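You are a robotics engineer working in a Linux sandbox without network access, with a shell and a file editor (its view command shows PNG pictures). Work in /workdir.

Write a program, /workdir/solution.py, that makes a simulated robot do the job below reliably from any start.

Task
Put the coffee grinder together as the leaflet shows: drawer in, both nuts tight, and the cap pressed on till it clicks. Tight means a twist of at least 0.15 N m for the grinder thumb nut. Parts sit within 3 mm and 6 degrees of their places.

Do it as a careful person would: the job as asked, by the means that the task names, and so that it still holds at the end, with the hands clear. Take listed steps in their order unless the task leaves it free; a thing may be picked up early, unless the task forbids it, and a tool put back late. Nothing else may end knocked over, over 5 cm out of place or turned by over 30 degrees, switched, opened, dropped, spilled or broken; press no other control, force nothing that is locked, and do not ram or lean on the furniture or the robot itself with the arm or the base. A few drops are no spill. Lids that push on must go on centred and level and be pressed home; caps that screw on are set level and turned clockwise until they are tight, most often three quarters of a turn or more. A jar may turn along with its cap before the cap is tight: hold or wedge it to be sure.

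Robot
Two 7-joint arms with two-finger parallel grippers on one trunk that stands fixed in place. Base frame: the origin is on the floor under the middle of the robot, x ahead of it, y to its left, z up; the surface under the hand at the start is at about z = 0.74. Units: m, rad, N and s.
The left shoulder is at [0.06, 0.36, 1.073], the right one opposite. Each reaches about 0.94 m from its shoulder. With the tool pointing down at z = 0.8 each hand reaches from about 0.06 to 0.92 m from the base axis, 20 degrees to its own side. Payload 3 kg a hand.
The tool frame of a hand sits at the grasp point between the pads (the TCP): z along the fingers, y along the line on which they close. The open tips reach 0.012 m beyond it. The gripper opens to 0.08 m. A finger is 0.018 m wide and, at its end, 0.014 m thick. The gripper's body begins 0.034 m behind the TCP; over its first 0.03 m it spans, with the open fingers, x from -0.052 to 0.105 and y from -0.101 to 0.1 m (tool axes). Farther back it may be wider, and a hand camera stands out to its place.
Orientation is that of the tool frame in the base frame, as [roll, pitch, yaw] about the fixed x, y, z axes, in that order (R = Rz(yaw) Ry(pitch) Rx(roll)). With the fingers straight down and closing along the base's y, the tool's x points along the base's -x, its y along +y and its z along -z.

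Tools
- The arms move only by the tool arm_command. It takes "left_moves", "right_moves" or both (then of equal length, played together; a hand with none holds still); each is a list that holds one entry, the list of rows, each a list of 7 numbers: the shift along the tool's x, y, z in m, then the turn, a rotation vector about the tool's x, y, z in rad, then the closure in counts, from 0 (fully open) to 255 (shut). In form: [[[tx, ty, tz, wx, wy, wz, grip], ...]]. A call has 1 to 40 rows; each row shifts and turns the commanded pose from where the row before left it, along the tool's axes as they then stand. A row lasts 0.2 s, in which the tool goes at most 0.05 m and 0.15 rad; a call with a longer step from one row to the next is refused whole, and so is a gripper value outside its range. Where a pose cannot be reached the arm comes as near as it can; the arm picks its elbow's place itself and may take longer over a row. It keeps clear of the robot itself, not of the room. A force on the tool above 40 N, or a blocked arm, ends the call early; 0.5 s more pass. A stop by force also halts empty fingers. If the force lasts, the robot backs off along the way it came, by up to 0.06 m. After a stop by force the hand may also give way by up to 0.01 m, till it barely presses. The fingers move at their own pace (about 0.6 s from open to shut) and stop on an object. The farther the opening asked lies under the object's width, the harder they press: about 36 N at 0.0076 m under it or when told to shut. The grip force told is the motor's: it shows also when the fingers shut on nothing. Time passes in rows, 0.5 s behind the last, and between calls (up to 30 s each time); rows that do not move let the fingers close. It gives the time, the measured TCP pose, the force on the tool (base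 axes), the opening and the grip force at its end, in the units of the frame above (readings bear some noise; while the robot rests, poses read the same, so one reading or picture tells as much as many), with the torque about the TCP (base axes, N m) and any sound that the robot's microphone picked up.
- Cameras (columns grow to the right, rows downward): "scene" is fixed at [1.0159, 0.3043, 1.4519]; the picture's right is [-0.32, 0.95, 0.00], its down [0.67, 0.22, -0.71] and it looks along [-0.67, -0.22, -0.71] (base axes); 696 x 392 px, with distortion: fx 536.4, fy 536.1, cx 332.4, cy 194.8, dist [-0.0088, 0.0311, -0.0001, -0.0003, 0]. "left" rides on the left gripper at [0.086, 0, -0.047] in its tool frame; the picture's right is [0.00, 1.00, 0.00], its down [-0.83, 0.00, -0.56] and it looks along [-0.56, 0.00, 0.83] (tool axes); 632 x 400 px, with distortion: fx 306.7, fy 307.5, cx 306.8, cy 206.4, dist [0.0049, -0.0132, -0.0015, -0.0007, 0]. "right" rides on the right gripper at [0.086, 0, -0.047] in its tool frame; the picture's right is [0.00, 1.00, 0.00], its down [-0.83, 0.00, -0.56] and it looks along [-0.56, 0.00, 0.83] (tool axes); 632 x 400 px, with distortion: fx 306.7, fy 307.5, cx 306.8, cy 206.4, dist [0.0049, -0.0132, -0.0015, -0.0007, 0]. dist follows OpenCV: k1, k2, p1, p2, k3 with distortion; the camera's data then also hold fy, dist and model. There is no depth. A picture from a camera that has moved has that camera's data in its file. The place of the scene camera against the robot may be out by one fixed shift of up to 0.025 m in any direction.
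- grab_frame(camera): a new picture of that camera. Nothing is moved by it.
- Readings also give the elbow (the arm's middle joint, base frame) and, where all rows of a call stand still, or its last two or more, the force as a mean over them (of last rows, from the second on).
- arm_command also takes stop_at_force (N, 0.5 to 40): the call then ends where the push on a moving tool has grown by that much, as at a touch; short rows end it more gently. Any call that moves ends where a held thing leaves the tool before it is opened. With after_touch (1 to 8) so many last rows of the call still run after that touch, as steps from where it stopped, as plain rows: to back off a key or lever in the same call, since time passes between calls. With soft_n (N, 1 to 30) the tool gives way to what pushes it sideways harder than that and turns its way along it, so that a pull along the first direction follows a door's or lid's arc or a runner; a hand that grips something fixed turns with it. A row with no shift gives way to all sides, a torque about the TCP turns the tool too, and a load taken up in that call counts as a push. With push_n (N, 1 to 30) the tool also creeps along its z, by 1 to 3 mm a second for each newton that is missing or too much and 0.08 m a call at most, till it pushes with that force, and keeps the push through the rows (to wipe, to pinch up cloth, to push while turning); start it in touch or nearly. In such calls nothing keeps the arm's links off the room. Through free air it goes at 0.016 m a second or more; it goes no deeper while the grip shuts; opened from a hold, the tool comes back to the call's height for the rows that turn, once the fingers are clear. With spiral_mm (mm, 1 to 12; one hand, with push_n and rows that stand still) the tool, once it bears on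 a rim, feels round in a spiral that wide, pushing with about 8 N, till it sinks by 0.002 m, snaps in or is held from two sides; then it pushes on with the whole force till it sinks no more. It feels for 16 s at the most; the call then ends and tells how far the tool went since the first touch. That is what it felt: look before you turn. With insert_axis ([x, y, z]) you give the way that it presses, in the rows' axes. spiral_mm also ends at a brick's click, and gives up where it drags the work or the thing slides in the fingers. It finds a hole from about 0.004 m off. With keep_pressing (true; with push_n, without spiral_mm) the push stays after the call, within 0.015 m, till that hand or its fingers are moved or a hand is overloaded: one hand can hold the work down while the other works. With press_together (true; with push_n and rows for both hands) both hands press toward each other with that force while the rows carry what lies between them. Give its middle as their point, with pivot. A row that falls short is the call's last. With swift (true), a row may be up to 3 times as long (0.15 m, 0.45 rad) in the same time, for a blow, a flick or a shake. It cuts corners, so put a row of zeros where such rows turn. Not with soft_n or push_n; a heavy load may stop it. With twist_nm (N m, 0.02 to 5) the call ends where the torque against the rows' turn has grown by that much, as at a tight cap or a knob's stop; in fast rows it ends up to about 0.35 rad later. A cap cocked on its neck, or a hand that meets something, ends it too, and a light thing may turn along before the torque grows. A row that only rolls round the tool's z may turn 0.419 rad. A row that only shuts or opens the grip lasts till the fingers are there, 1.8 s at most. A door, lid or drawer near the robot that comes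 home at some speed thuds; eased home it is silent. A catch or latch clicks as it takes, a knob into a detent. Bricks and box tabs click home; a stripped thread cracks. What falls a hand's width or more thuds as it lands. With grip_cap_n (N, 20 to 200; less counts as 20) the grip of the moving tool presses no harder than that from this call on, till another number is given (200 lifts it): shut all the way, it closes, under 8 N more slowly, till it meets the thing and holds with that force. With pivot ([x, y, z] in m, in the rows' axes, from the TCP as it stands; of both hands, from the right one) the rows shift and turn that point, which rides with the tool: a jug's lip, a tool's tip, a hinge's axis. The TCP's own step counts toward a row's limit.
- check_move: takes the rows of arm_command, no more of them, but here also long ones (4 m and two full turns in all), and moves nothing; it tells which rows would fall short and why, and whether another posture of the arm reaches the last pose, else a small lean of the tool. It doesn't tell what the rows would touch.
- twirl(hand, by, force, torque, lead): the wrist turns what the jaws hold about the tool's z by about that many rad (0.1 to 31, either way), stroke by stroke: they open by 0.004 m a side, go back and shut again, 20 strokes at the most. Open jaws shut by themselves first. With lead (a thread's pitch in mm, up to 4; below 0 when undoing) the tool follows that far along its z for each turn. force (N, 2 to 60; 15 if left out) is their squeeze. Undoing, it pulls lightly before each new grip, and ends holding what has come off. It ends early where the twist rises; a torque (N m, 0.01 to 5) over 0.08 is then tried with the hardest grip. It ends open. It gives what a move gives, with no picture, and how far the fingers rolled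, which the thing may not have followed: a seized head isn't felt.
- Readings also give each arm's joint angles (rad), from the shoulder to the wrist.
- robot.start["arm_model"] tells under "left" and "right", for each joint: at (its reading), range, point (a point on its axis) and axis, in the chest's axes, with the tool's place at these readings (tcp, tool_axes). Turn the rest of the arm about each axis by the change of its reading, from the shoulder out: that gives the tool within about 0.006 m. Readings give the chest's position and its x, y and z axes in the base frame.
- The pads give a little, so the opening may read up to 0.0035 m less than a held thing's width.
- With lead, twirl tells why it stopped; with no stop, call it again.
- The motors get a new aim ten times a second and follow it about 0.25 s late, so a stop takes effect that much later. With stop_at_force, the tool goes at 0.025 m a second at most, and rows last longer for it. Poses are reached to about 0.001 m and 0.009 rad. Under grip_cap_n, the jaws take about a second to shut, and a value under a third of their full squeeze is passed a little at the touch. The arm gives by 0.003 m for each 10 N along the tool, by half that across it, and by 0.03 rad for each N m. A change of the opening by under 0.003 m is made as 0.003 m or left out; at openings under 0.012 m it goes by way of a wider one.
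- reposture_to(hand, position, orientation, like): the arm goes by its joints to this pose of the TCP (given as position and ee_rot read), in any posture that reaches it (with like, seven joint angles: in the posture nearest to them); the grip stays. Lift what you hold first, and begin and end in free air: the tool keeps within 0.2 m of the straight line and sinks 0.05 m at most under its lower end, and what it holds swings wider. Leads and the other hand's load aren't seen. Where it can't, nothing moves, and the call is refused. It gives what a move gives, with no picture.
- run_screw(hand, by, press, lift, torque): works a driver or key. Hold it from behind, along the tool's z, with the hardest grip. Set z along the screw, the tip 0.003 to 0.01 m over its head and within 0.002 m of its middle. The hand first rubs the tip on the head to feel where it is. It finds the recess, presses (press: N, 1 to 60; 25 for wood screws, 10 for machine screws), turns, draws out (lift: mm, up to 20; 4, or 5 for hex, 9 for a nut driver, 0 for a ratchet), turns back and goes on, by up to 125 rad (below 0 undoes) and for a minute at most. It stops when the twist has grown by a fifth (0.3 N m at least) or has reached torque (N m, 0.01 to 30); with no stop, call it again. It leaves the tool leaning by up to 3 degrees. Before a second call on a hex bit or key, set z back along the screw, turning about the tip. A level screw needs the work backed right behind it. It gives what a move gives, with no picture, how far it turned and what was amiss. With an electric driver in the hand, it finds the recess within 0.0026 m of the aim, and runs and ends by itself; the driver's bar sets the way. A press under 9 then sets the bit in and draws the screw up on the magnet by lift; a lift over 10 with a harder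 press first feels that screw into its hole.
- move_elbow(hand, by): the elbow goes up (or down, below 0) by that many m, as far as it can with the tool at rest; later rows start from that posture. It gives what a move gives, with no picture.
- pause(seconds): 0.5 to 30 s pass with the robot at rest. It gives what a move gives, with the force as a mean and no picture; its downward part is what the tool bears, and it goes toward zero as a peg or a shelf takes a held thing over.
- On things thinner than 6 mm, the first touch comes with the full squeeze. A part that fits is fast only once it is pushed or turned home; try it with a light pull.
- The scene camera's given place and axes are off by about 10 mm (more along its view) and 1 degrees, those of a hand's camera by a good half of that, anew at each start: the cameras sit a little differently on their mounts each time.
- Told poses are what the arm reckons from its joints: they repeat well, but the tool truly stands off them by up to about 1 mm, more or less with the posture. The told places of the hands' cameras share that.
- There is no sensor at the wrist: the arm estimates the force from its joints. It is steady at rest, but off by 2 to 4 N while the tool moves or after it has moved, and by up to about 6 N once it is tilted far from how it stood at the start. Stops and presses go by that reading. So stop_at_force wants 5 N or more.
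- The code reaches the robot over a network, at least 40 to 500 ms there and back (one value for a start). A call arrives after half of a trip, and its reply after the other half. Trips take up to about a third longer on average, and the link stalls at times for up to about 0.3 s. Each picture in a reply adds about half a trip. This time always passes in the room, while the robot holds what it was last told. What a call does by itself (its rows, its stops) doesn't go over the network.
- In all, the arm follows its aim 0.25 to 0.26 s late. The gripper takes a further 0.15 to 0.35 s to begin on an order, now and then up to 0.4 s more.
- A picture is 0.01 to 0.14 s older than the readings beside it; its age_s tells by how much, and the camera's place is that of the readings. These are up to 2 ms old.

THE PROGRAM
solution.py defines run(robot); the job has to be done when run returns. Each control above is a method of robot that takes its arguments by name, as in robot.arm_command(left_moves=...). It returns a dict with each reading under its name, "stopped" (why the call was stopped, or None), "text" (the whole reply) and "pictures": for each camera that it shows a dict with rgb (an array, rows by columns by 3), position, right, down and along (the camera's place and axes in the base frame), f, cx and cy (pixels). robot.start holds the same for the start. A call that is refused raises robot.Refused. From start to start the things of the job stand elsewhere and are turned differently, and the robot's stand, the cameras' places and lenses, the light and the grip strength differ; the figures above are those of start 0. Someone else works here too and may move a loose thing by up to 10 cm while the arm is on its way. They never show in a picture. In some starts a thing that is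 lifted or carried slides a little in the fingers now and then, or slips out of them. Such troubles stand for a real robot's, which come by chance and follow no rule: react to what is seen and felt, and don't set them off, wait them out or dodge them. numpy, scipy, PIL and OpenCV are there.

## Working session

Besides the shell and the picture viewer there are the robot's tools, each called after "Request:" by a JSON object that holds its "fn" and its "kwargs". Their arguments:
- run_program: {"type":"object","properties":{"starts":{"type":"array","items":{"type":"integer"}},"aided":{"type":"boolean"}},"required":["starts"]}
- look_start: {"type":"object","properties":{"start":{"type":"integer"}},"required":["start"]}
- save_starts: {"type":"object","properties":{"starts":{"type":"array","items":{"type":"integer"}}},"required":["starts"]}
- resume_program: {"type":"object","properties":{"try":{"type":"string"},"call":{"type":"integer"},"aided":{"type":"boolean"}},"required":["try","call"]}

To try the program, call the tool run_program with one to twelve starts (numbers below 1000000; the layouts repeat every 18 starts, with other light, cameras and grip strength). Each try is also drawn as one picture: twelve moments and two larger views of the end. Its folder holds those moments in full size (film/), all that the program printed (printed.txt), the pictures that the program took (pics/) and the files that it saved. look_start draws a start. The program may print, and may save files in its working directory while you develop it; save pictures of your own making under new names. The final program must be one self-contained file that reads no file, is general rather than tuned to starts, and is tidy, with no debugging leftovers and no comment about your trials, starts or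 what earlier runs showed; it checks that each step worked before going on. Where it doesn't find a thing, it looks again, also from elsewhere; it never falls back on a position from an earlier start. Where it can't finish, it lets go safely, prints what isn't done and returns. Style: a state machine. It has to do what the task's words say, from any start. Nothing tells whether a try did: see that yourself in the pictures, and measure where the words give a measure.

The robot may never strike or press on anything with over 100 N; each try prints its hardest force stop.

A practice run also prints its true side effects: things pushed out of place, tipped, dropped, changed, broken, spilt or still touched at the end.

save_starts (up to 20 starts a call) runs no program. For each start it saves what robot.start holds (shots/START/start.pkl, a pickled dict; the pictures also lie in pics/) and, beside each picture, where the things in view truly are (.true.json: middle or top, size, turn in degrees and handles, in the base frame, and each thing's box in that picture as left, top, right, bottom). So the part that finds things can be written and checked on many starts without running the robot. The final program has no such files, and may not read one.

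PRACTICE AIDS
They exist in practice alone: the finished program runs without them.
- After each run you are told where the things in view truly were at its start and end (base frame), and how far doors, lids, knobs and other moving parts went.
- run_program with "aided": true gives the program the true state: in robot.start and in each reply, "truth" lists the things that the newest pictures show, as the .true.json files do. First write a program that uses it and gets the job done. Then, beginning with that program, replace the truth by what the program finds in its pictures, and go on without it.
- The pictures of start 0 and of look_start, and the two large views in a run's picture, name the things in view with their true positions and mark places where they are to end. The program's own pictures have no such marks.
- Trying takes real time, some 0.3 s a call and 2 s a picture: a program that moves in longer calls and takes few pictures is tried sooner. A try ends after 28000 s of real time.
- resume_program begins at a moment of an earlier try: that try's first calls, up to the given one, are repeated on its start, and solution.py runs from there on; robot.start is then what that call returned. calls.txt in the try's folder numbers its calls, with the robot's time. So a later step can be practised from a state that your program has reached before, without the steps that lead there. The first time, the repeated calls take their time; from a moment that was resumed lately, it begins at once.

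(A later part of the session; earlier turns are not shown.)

```bash
cd /workdir; ls; wc -l src/*.py; cat build.py; cat x_log.py
```

```text
ba.py
build.py
delta0.npy
dev.py
dv.py
explore_lib.py
fin.py
lay.py
lg
m_case.py
m_parts.py
meas.py
mkdrop.py
mont.py
pfit.py
pics
runs
shots
solution.py
src
src_bak1
src_bak2
src_bak3
src_bak4
src_bak5
src_bak6
start0
sub.py
t_6.py
t_6b.py
t_6c.py
t_6d.py
t_6e.py
t_a.py
t_b.py
t_ba.py
t_br.py
t_col.py
t_det.py
t_dr.py
t_f.py
t_fall.py
t_flip.py
t_fs.py
t_h.py
t_mk.py
t_n.py
t_nm.py
t_nut.py
t_plan.py
t_prof.py
t_q.py
t_r.py
t_scene.py
t_sl.py
t_sp.py
t_v.py
t_v2.py
t_v3.py
t_work.py
t_x.py
tab.py
v
x_cm.py
x_drop.py
x_exp.py
x_log.py
x_track.py
x_tw.py
   390 src/a_shapes.py
   161 src/b_views.py
   283 src/c_sight.py
   210 src/d_arm.py
   281 src/e_scene.py
   472 src/f_plan.py
   667 src/g_job.py
  2464 total
import glob,sys,base64,re,os
src=''.join(open(f).read() for f in sorted(glob.glob('/workdir/src/[a-z]_*.py')))
args=sys.argv[1:]
if not args:
    src=re.sub(r'^ *note\(.*\)\n','',src,flags=re.M)
for f in args:
    if f.endswith('.pkl'): src+='\nimport base64\nRESUME=base64.b64decode(%r)\nRESUME_AT=%d\n'%(base64.b64encode(open(f,'rb').read()),int(os.path.basename(f)[:3]))
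    else: src+='\n\n'+open(f).read()
compile(src,'solution.py','exec'); open('/workdir/solution.py','w').write(src); print(len(src.splitlines()),'lines')
import pickle, time, traceback, os
np.set_printoptions(precision=1, suppress=True, linewidth=170)
_IMS = []; _NOTES = []; _JOB = [None]; _PACKED = {}
def _pack(v):
    if v not in _PACKED: _PACKED[v] = dict({k: x for k, x in vars(v).items() if k not in ('image', 'rgb', 'features', 'eye', 'foreground')}, png=cv2.imencode('.png', v.rgb)[1], correction=v.eye.correction, white=v.eye.white, gap=2 * (v.foreground[0].shape.solids[3].low[1] + .0015))
    return _PACKED[v]
def _six(T): return str(np.r_[T[:3, 3] * 1e3, np.degrees(turn_of(T))])
def _crop(v, b, tag):
    P, _ = b.shape.edges(place(inverse(b.pose), v.pose[:3, 3])); P = place(b.pose, P); uv = v.project(P[v.sees(P, [b])])
    if len(uv) < 3: return
    lo = np.clip(uv.min(0) - 15, 0, None).astype(int); hi = np.minimum(uv.max(0) + 15, v.size).astype(int); sc = min(3, 310 / (hi - lo)[0], 230 / (hi - lo)[1])
    im = cv2.resize(v.rgb[lo[1]:hi[1], lo[0]:hi[0], ::-1], None, fx=sc, fy=sc, interpolation=cv2.INTER_CUBIC); im = (255 * (im / 255.) ** 0.7).astype(np.uint8)
    for u in (uv - lo + .5) * sc - .5: cv2.circle(im, tuple(np.round(u * 16).astype(int)), 10, (255, 0, 255), -1, cv2.LINE_AA, 4)
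    out = np.zeros((232, 312, 3), np.uint8); out[:im.shape[0], :im.shape[1]] = im; cv2.putText(out, tag, (2, 226), 0, .45, (0, 255, 255), 1); _IMS.append(out)
_LOG = open('log.txt', 'w'); _CALLS = []; _T0 = time.time()
def _p(*a):
    print(len(_CALLS), *a, file=_LOG, flush=True)
_SEEN = set(); _TRUTH = [None]
_TN = {'case': 'grinder case', 'drawer': 'grounds drawer', 'ring': 'grinding ring', 'spindle': 'grinder spindle', 'hopper': 'brass hopper', 'bridge': 'green bridge', 'spacer': 'black spacer', 'crank': 'grinder crank', 'nut': 'grinder thumb nut', 'cap': 'red dome cap', 'block': 'spindle block'}
def _true(name, b):
    T = _TRUTH[0]
    if not T: return ''
    T = [t for t in (T['things'] if isinstance(T, dict) else T) if t['name'] == _TN[kind_of(name)]]
    if not T: return '| unseen'
    t = min(T, key=lambda t: norm(t['centre'] - b.middle))
    return '| true-mine %s tilt %s' % ((t['centre'] - b.middle) * 1e3, t.get('tilt')) + (' dyaw %.1f' % np.degrees(wrap(np.radians(t['yaw']) - yaw_of(b.pose))) if b.shape.period else '')
def note(what, *a):
    try: _note(what, *a)
    except Exception: traceback.print_exc(file=_LOG)
def _note(what, *a):
    if what in ('search', 'fit', 'held'):
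        if what == 'search' and a[3] < .3: return
        _p(' ', what, a[0] + ('~%d' % FALLEN.index(a[1].shape) if a[1].shape in FALLEN else ''), '%.2f' % a[3], _six(a[4]) if what == 'held' else _six(a[1].pose), _true(a[0], a[1]) if what != 'search' else '')
        if what != 'search': _NOTES.append(dict(call=len(_CALLS), what=what, name=a[0], lie=FALLEN.index(a[1].shape) if a[1].shape in FALLEN else None, pose=a[1].pose.copy(), score=a[3], views=[_pack(v) for v in a[2]], things={n: b.pose.copy() for n, b in _JOB[0].scene.things.items()}))
        if what != 'search' and (len(_CALLS), a[0]) not in _SEEN: _SEEN.add((len(_CALLS), a[0])); _crop(a[2][-1], a[1], '%d %s %s %.2f' % (len(_CALLS), what, a[0], a[3]))
    elif what == 'state':
        j = _JOB[0] = a[1]; _p('==', a[0], j.plan.name if j.plan else '', 't', j.arm.reading['t'] if j.arm else 0, 'real', round(time.time() - _T0))
        if a[0] == 'pick': p = j.plan; _p('  plan', p.arm.name, 'tilt %.0f tip %.0f drop %.0f cost %.1f' % (np.degrees(np.arcsin(p.grasp[2, 0])), np.degrees(np.arccos(min(1, p.put_turn[2, 2]))), p.drop * 1e3, p.cost), '' if j.goal is None else _six(j.goal))
        if SNAP and j.scene and a[0] in ('pick', 'insert', 'tighten', 'run_down', 'press_cap', 'slide_in', 'push_drawer', 'choose', 'recover', 'check', 'set_down'): _snap(j, a[0])
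    elif what == 'feel': _p('  feel short %.1f' % (a[0] * 1e3), 'STOP' if a[1] else '', a[2].read('wrist_force'), 'gap %.1f' % (a[2].gap * 1e3), 'z %.1f' % (a[2].tool[2, 3] * 1e3 - 740))
    elif what == 'check': _p('  CHECK', a[0], a[1], _six(a[2]))
    elif what == 'miss': _p('  miss', a[0] * 1e3)
    elif what in ('foresee', 'place'): pass
    else: _p(' ', what, *a)
SNAP = True
def _snap(j, state):
    sc = j.scene
    d = dict(state=state, things={n: b.pose for n, b in sc.things.items()}, leaflet=sc.leaflet.pose, fitted=sc.fitted, strays=sc.strays, lies={n: FALLEN.index(b.shape) for n, b in sc.things.items() if b.shape in FALLEN}, ground=cv2.imencode('.png', ((sc.ground.heights - TABLE) * 1e4).astype(np.uint16))[1], table=cv2.imencode('.png', sc.table)[1],
             arms=[dict(aim=a.aim, closure=a.closure, eye=vars(a.eye)) for a in j.arms], arm=j.arms.index(j.arm),
             plan=j.plan and dict(vars(j.plan), arm=j.arms.index(j.plan.arm), grip=vars(j.plan.grip)), model=_MODEL,
             rest={k: v for k, v in vars(j).items() if k not in ('arms', 'arm', 'scene', 'step', 'plan')}); d['rest']['mishaps'] = [str(m) for m in j.mishaps]
    os.makedirs('snaps', exist_ok=True); pickle.dump(d, open('snaps/%03d_%s.pkl' % (len(_CALLS), state), 'wb'))
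class _Robot:
    def __init__(s, r): s._r = r; s.start = r.start; s.Refused = r.Refused
    def __getattr__(s, n):
        def f(**k):
            r = getattr(s._r, n)(**k); _CALLS.append((n, k, {a: b for a, b in r.items() if a != 'pictures'}))
            _TRUTH[0] = r.get('truth') or _TRUTH[0]
            extra = [l for l in r['text'].splitlines() if not l.startswith(('t:', 'left', 'right', 'chest', 'truth'))]
            extra = [e for e in extra if 'changed by as much as was asked' not in e and not e.startswith('stops so far')]
            if n != 'grab_frame' and extra: _p('    text:', *[e[:260] for e in extra])
            return r
        return f
_run = run
def print(*a, file=None, **k):
    import builtins
    builtins.print(*a, file=file, **k)
    if file is None: _p('!!!!', *a)
RESUME = None
def run(robot):
    global _MODEL
    robot = _Robot(robot)
    try:
        if RESUME is None:
            _MODEL = robot.start['arm_model']; _run(robot)
        else:
            d = pickle.loads(RESUME); _MODEL = d['model']; robot.start = dict(robot.start, arm_model=_MODEL); j = Job(robot); _CALLS.extend([None] * RESUME_AT)
            sc = j.scene = Scene.__new__(Scene); sc.things = {n: Body(SHAPES[kind_of(n)], p) for n, p in d['things'].items()}; sc.fitted = d['fitted']; sc.strays = d.get('strays', set())
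            for n, i in d.get('lies', {}).items(): sc.things[n].shape = FALLEN[i]
            sc.leaflet = Body(Shape([Box(None, both(210), (-1, 0), (0, 306))], 2 * np.pi), d['leaflet']); sc.table = cv2.imdecode(d['table'], -1); sc.ground = Relief((TABLE + cv2.imdecode(d['ground'], -1) / 1e4).astype(np.float32))
            for a, x in zip(j.arms, d['arms']): a.aim, a.closure, a.eye = x['aim'], x['closure'], Eye(**x['eye'])
            j.arm = j.arms[d['arm']]; j.plan = d['plan'] and Plan(**dict(d['plan'], arm=j.arms[d['plan']['arm']], grip=Grip(**d['plan']['grip']))); vars(j).update(d['rest'])
            j.run(getattr(j, d['state']))
    except Exception:
        traceback.print_exc(); traceback.print_exc(file=_LOG)
    finally:
        _p('END real', round(time.time() - _T0)); _LOG.close(); pickle.dump(_CALLS, open('calls.pkl', 'wb')); pickle.dump(_NOTES, open('notes.pkl', 'wb'))
        for k in range(0, len(_IMS), 30):
            I = _IMS[k:k + 30]; I += [I[0] * 0] * (-len(I) % 6); cv2.imwrite('fits%d.png' % (k // 30), np.vstack([np.hstack(I[i:i + 6]) for i in range(0, len(I), 6)]))
```

```bash
cd /workdir; cat src/a_shapes.py
```

```text
"""Puts the coffee grinder together, step by step as its leaflet shows.

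The hand cameras calibrate themselves on a survey of the table. Each part is found by matching
a solid model of it to the pictures, carried with a grasp that is clear and in reach at both
ends, lined up by sight, set in by touch and then checked. A state machine runs the steps.
"""
import contextlib
import functools
import itertools
from dataclasses import dataclass, field, replace

import cv2
import numpy as np
from scipy.optimize import least_squares
from scipy.spatial import cKDTree
from scipy.spatial.transform import Rotation

MM = 0.001
UP = np.array([0.0, 0.0, 1.0])


class Trouble(Exception):
    """A step did not go as planned; the state machine decides how to go on."""


# ---------------------------------------------------------------------------------------------
# Poses and solids
# ---------------------------------------------------------------------------------------------

def pose_of(position=(0, 0, 0), turn=(0, 0, 0)):
    """The 4 x 4 pose with this position and rotation vector."""
    pose = np.eye(4)
    pose[:3, :3] = Rotation.from_rotvec(turn).as_matrix()
    pose[:3, 3] = position
    return pose


def level(position, yaw=0.0):
    return pose_of(position, (0, 0, yaw))


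def inverse(pose):
    return np.linalg.inv(pose)


def place(pose, points):
    return points @ pose[:3, :3].T + pose[:3, 3]


def shifted(pose, shift):
    return pose_of(shift) @ pose


def raised(pose, height):
    return shifted(pose, height * UP)


def turn_of(pose):
    return Rotation.from_matrix(pose[:3, :3]).as_rotvec()


def yaw_of(pose):
    return np.arctan2(pose[1, 0], pose[0, 0])


def wrap(angle):
    return (angle + np.pi) % (2 * np.pi) - np.pi


def norm(vectors):
    return np.linalg.norm(vectors, axis=-1)


def unit(vectors):
    return vectors / np.maximum(norm(vectors), 1e-12)[..., None]


def spread(low, high, step):
    """Evenly spaced values from low to high, both included."""
    return np.linspace(low, high, max(2, int(np.ceil(abs(high - low) / step)) + 1))


def grid(*axes):
    return np.stack(np.meshgrid(*axes, indexing='ij'), -1)


class Box:
    """A cuboid, given by its ranges along x, y and z in mm."""

    def __init__(self, paint, x, y, z):
        self.paint = paint
        self.low, self.high = np.sort([x, y, z]).T * MM
        points, tangents = [], []
        for axis, i, j in itertools.product(range(3), (0, 1), (0, 1)):
            count = int(np.clip((self.high - self.low)[axis] / (5 * MM), 2, 20))
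            share = np.zeros((count, 3))
            share[:, axis] = (np.arange(count) + 1) / (count + 1)
            share[:, (axis + 1) % 3], share[:, (axis + 2) % 3] = i, j
            points.append(self.low + share * (self.high - self.low))
            tangents.append(np.tile(np.eye(3)[axis], (count, 1)))
        self._edges = np.vstack(points), np.vstack(tangents)

    def moved(self, shift):
        return Box(self.paint, *((np.array([self.low, self.high]) + shift) / MM).T)

    def edges(self, eye):
        return self._edges

    def surface(self, step):
        points = grid(*[spread(a, b, step) for a, b in zip(self.low, self.high)]).reshape(-1, 3)
        return points[(np.isclose(points, self.low) | np.isclose(points, self.high)).any(1)]

    def hit(self, origins, directions, skip):
        """How far each ray runs to the first face beyond skip; inf where it meets none."""
        directions = np.where(np.abs(directions) < 1e-9, 1e-9, directions)
        a, b = (self.low - origins) / directions, (self.high - origins) / directions
        enter, leave = np.minimum(a, b).max(1), np.maximum(a, b).min(1)
        met = (leave > enter + 1e-5) & (leave > skip)
        return np.where(met, np.where(enter > skip, enter, leave), np.inf)


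class Lathe:
    """A turned solid, given by its outline as (radius, height) in mm, from the bottom outward."""

    def __init__(self, paint, outline, at=(0, 0, 0), turn=(0, 0, 0)):
        self.paint = paint
        self.pose = pose_of(np.array(at) * MM, turn)
        self.back = inverse(self.pose)
        self.corners = np.array(outline, float) * MM
        self.sides = np.roll(self.corners, -1, 0) - self.corners

    def moved(self, shift):
        at = (self.pose[:3, 3] + shift) / MM
        return Lathe(self.paint, self.corners / MM, at, turn_of(self.pose))

    def edges(self, eye):
        """Points and tangents of the sharp rims and of the outline seen from the eye."""
        x, y, height = place(self.back, eye)
        off, bearing = max(np.hypot(x, y), 1e-9), np.arctan2(y, x)
        points, tangents = [], []
        for (r, z), side, before in zip(self.corners, self.sides, np.roll(self.sides, 1, 0)):
            if r > 0:
                count = int(np.clip(r / (0.5 * MM), 14, 48))
                angle = np.linspace(0, 2 * np.pi, count, endpoint=False)
                if unit(side) @ unit(before) > 0.8:
                    out = off * np.cos(angle - bearing) - r
                    facing = [s[1] * out - s[0] * (height - z) for s in (side, before)]
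                    angle = angle[facing[0] * facing[1] < 0]
                points.append(np.c_[r * np.cos(angle), r * np.sin(angle), z + 0 * angle])
                tangents.append(np.c_[-np.sin(angle), np.cos(angle), 0 * angle])
            if abs(side[1]) > 1.5 * MM and max(r, r + side[0]) > 0:
                slope = side[0] / side[1]
                cosine = (r + slope * (height - z)) / off
                count = int(np.clip(abs(side[1]) / (2.5 * MM), 1, 16))
                radii, heights = ([r, z] + np.outer(np.arange(count) + 0.5, side) / count).T
                for sign in (-1, 1) if abs(cosine) < 1 else ():
                    angle = bearing + sign * np.arccos(cosine)
                    c, s = np.cos(angle), np.sin(angle)
                    points.append(np.c_[radii * c, radii * s, heights])
                    tangents.append(np.tile(unit(np.array([slope * c, slope * s, 1])), (count, 1)))
        return place(self.pose, np.vstack(points)), np.vstack(tangents) @ self.pose[:3, :3].T

    def surface(self, step):
        rings = []
        for corner, side in zip(self.corners, self.sides):
            for r, z in corner + np.outer(spread(0, 1, step / norm(side))[:-1], side):
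                angle = spread(0, 2 * np.pi, min(0.8, step / max(r, 1e-4)))[:-1]
                rings.append(np.c_[r * np.cos(angle), r * np.sin(angle), z + 0 * angle])
        return place(self.pose, np.vstack(rings))

    def hit(self, origins, directions, skip):
        o, d = place(self.back, origins), directions @ self.pose[:3, :3]
        first = np.full(len(o), np.inf)
        with np.errstate(divide='ignore', invalid='ignore'):
            for (r, z), (dr, dz) in zip(self.corners, self.sides):
                if dz == 0:
                    t = (z - o[:, 2]) / d[:, 2]
                    found = [(t, (norm(o[:, :2] + t[:, None] * d[:, :2]) - r) / dr)]
                else:
                    radius, growth = r + dr / dz * (o[:, 2] - z), dr / dz * d[:, 2]
                    a = (d[:, :2] ** 2).sum(1) - growth ** 2
                    b = (o[:, :2] * d[:, :2]).sum(1) - radius * growth
                    root = np.sqrt(b * b - a * ((o[:, :2] ** 2).sum(1) - radius ** 2) - 1e-16)
                    found = [(t, (o[:, 2] + t * d[:, 2] - z) / dz)
                             for t in ((root - b) / a, (-root - b) / a)]
                for t, share in found:
                    first = np.where((t > skip) & (t < first) & (abs(share - 0.5) <= 0.5), t, first)
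        return first


def tube(paint, outer, inner, height):
    return Lathe(paint, [(inner, 0), (outer, 0), (outer, height), (inner, height)])


def hole(radius, height, x=0):
    """The dark mouth of a bore in a level face."""
    return Lathe('dark', [(0, height), (radius, height), (0, height + 0.05)], at=(x, 0, 0))


def both(half):
    return -half, half


class Shape:
    """Solids in the frame of a thing, whose origin is under its bore, at its foot."""

    def __init__(self, solids, period, lie=np.eye(4)):
        self.solids = solids
        self.period = period    # it looks the same after this turn about z; 0 if it is round
        self.lie, self.back = lie, inverse(lie)     # how the solids lie, if it is not upright
        self.cloud = place(lie, np.vstack([s.surface(3 * MM) for s in solids]))
        self.middle = (self.cloud.min(0) + self.cloud.max(0)) / 2
        self.radius = norm(self.cloud - self.middle).max()

    def edges(self, eye):
        points, tangents = zip(*[s.edges(place(self.back, eye)) for s in self.solids])
        return place(self.lie, np.vstack(points)), np.vstack(tangents) @ self.lie[:3, :3].T

    def hit(self, origins, directions, skip=0.4 * MM):
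        """For each ray, the distance to the first solid that it meets, and which one that is."""
        origins, directions = place(self.back, origins), directions @ self.lie[:3, :3]
        hits = np.array([s.hit(origins, directions, skip) for s in self.solids])
        return hits.min(0), hits.argmin(0)

    def turned(self, about_z, about_y, about_x=0):
        """The pose in which it touches the floor over the origin after these turns (degrees)."""
        turn = Rotation.from_euler('zyx', (about_z, about_y, about_x), degrees=True)
        cloud = turn.apply(self.cloud)
        low, high = cloud.min(0), cloud.max(0)
        return pose_of(-np.r_[(low + high)[:2] / 2, low[2]], turn.as_rotvec())


STUD_X, STUD_TOP, PLATE_TOP, SPINDLE_TOP = 50, 131, 72, 164

SHAPES = {
    'case': Shape([
        Box('green', both(62), (-60, 62), (60, PLATE_TOP)), hole(20.5, PLATE_TOP),
        Box('wood', both(64), (-60, 64), (0, 10)), Box('wood', both(56), both(56), (46, 60)),
        Box('wood', (-56, -29), both(56), (10, 46)), Box('wood', (29, 56), both(56), (10, 46)),
        Box('wood', both(29), (30, 55), (10, 46)),
        *[Lathe(None, [(0, 79), (5.5, 79), (5.5, 112), (3, 112), (3, 130), (2, STUD_TOP),
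                       (0, STUD_TOP)], at=(x, 0, 0)) for x in both(STUD_X)]], 2 * np.pi),
    'drawer': Shape([
        Box('wood', (-27.5, -23.7), (0, 81.5), (0.5, 33)),
        Box('wood', (23.7, 27.5), (0, 81.5), (0.5, 33)),
        Box('wood', both(23.7), (77.7, 81.5), (0.5, 33)),
        Box('wood', both(23.7), (0, 77.7), (0.5, 4)),
        Box('wood', both(33), (-7.6, 0), (0, 35.6)),
        Lathe('grey', [(0, 8), (3.8, 8), (3.8, 17), (8, 17), (8, 24.5), (0, 27)],
              at=(0, 0, 18), turn=(np.pi / 2, 0, 0))], 2 * np.pi),
    'ring': Shape([tube('grey', 19.5, 13.5, 24), hole(13.5, 24)], 0),
    'spindle': Shape([Lathe(None, [(0, 0), (12.6, 0), (12.9, 6), (11.8, 11), (5.1, 27.9), (4, 27.9),
                                   (4, 101.3), (2.5, 104), (0, 104)])], 0),
    'block': Shape([Box('wood', both(28), both(28), (0, 20)), hole(13.8, 20)], np.pi / 2),
    'hopper': Shape([Lathe('brass', [(21, 0), (23.6, 0), (23.6, 12), (32.9, 23.5), (37, 36),
                                     (34.8, 36), (30.9, 24), (21, 12)])], 0),
    'bridge': Shape([Box('green', both(62), both(10), (0, 8)), hole(4.6, 8),
                     *[hole(3.6, 8, x) for x in both(STUD_X)]], np.pi),
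    'rest': Shape([Box('wood', (x - 4, x + 4), both(20), (0, 12)) for x in both(35)], np.pi),
    'nut': Shape([Lathe('grey', [(4.2, 0), (7.8, 0), (7.8, 3.8), (11.2, 3.8), (11.2, 14),
                                 (3.25, 14), (3.25, 1)]), hole(3.25, 14), hole(3.25, 1)], 0),
    'spacer': Shape([tube('dark', 9, 4.45, 20)], 0),
    'crank': Shape([
        tube('grey', 9.5, 4.25, 16), hole(4.25, 16), Box('grey', (8, 72), both(5.3), (0, 4.5)),
        Lathe('red', [(0, 4.5), (7.8, 4.5), (7.8, 10), (12.8, 21), (13.6, 28), (12.4, 32),
                      (10.3, 35), (5, 37.5), (0, 38)], at=(70, 0, 0))], 2 * np.pi),
    'cap': Shape([Lathe('red', [(0, 0), (9, 0), (9, 10.6), (7.8, 13.2), (5, 15.2), (0, 16)])], 0),
}


class Fallen(Shape):
    """A part that has fallen over. The fingers can take it across y, where it has this width, at
    these spots of the upright part, and tip it back by so much to its next rest (mm, degrees)."""

    def __init__(self, kind, turns, period, tip, width, *spots):
        super().__init__(SHAPES[kind].solids, period, SHAPES[kind].turned(*turns))
        self.kind, self.width, self.tip = kind, width, tip
        self.spots = tuple(map(tuple, place(self.lie, np.array(spots) * MM) / MM))


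FALLEN = (
    Fallen('ring', (0, 90), np.pi, 90, 39.6, (-1.5, 0, 18)),
    Fallen('spindle', (0, 95.3), 2 * np.pi, 95.3, 7.8, (-2, 0, 48), (-2, 0, 68), (-2, 0, 88)),
    Fallen('hopper', (0, 69.6), 2 * np.pi, 69.6, 74, (0, 0, 35.5)),
    Fallen('hopper', (0, 180), 0, 110.4, 47.2, (0, 0, 1)),
    Fallen('nut', (0, 90), 2 * np.pi, 90, 23, (-2, 0, 15)),
    Fallen('nut', (0, 180), 0, 90, 23, (-2, 0, 0)),
    Fallen('spacer', (0, 90), np.pi, 90, 18, (-2.5, 0, 18)),
    Fallen('crank', (90, 73, -2.4), 2 * np.pi, 73, 18.6, (0, 0, 16)),
    Fallen('crank', (-90, 73, 2.4), 2 * np.pi, 73, 18.6, (0, 0, 16)),
    Fallen('cap', (0, 90), 2 * np.pi, 90, 18, (-2.5, 0, 13)),
)


def kind_of(name):
    return name.split()[0]


@dataclass(frozen=True)
class Step:
    """One step of the leaflet, in the case's frame (mm, degrees)."""
    name: str
    seat: tuple
    mouths: tuple = ()      # heights at which the part meets a guide, and the guides
    slump: tuple = (0, 0)   # how far its own weight shifts and tips the part toward +x

    @property
    def pose(self):
        return pose_of(np.array(self.seat) * MM)

    @property
    def resting(self):
        return self.pose @ pose_of((self.slump[0] * MM, 0, 0), (0, np.radians(self.slump[1]), 0))


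STEPS = (
    Step('drawer', (0, -56, 10)),
    Step('ring', (0, 0, 60), ((PLATE_TOP, 'case'),)),
    Step('spindle', (0, 0, 60), ((84, 'ring'),)),
    Step('hopper', (0, 0, PLATE_TOP), ((84, 'ring'),)),
    Step('bridge', (0, 0, 112), ((SPINDLE_TOP, 'spindle'), (STUD_TOP, 'case'))),
    Step('nut 1', (-STUD_X, 0, 120), ((STUD_TOP, 'case'),)),
    Step('nut 2', (STUD_X, 0, 120), ((STUD_TOP, 'case'),)),
    Step('spacer', (0, 0, 120), ((SPINDLE_TOP, 'spindle'),)),
    Step('crank', (0, 0, 140), ((SPINDLE_TOP, 'spindle'),), (1.2, 4)),
    Step('cap', (0, 0, 157), ((SPINDLE_TOP + 1.2, 'crank'),), (1.8, 0)),
)


@functools.cache
def assembly(count):
    """The case as one shape with the parts of the first so many steps."""
    solids = [solid.moved(step.pose[:3, 3])
              for step in STEPS[:count] for solid in SHAPES[kind_of(step.name)].solids]
    return Shape(SHAPES['case'].solids + solids, 2 * np.pi)


@dataclass(eq=False)
class Body:
    """A shape at a pose in the base frame."""
    shape: Shape
    pose: np.ndarray

    @property
    def position(self):
        return self.pose[:3, 3]

    @property
    def middle(self):
        return place(self.pose, self.shape.middle)

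    @property
    def cloud(self):
        return place(self.pose, self.shape.cloud)

    @property
    def leans(self):
        return self.pose[2, 2] < np.cos(np.radians(3))

    @property
    def settled(self):
        """Its pose without the slight tilt that fitting leaves; a real lean is kept."""
        return self.pose if self.leans else level(self.position, yaw_of(self.pose))

    def hides(self, points, eye):
        """Which of the points this body keeps the eye from seeing."""
        toward = unit(eye - points)
        near = norm(np.cross(self.middle - points, toward)) < self.shape.radius + MM
        hidden = np.zeros(len(points), bool)
        if near.any():
            reach, _ = self.shape.hit(place(inverse(self.pose), points[near]),
                                      toward[near] @ self.pose[:3, :3])
            hidden[near] = reach < norm(eye - points[near])
        return hidden


def finger_boxes(gap, grown=0.0):
    """The two fingers at this opening, in the tool frame, grown by so many mm."""
    inner = gap / MM / 2
    return [Box(None, both(half + grown), (side * (inner - grown), side * (inner + thick + grown)),
                (back, front + grown))
            for side in (-1, 1)
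            for half, thick, back, front in ((9, 14, -5, 12), (10, 20, -13, -5), (11, 27, -34, -13))]


HAND_SOLIDS = [
    Box(None, both(21), both(101), (-64, -34)), Box(None, both(32), both(104), (-105, -64)),
    Box(None, (-52, -20), both(16), (-82, -46)), Box(None, (75, 110), both(14), (-82, -47)),
    Box(None, (20, 100), both(16), (-150, -70)),
    Lathe(None, [(0, -250), (48, -250), (48, -105), (0, -105)])]
```

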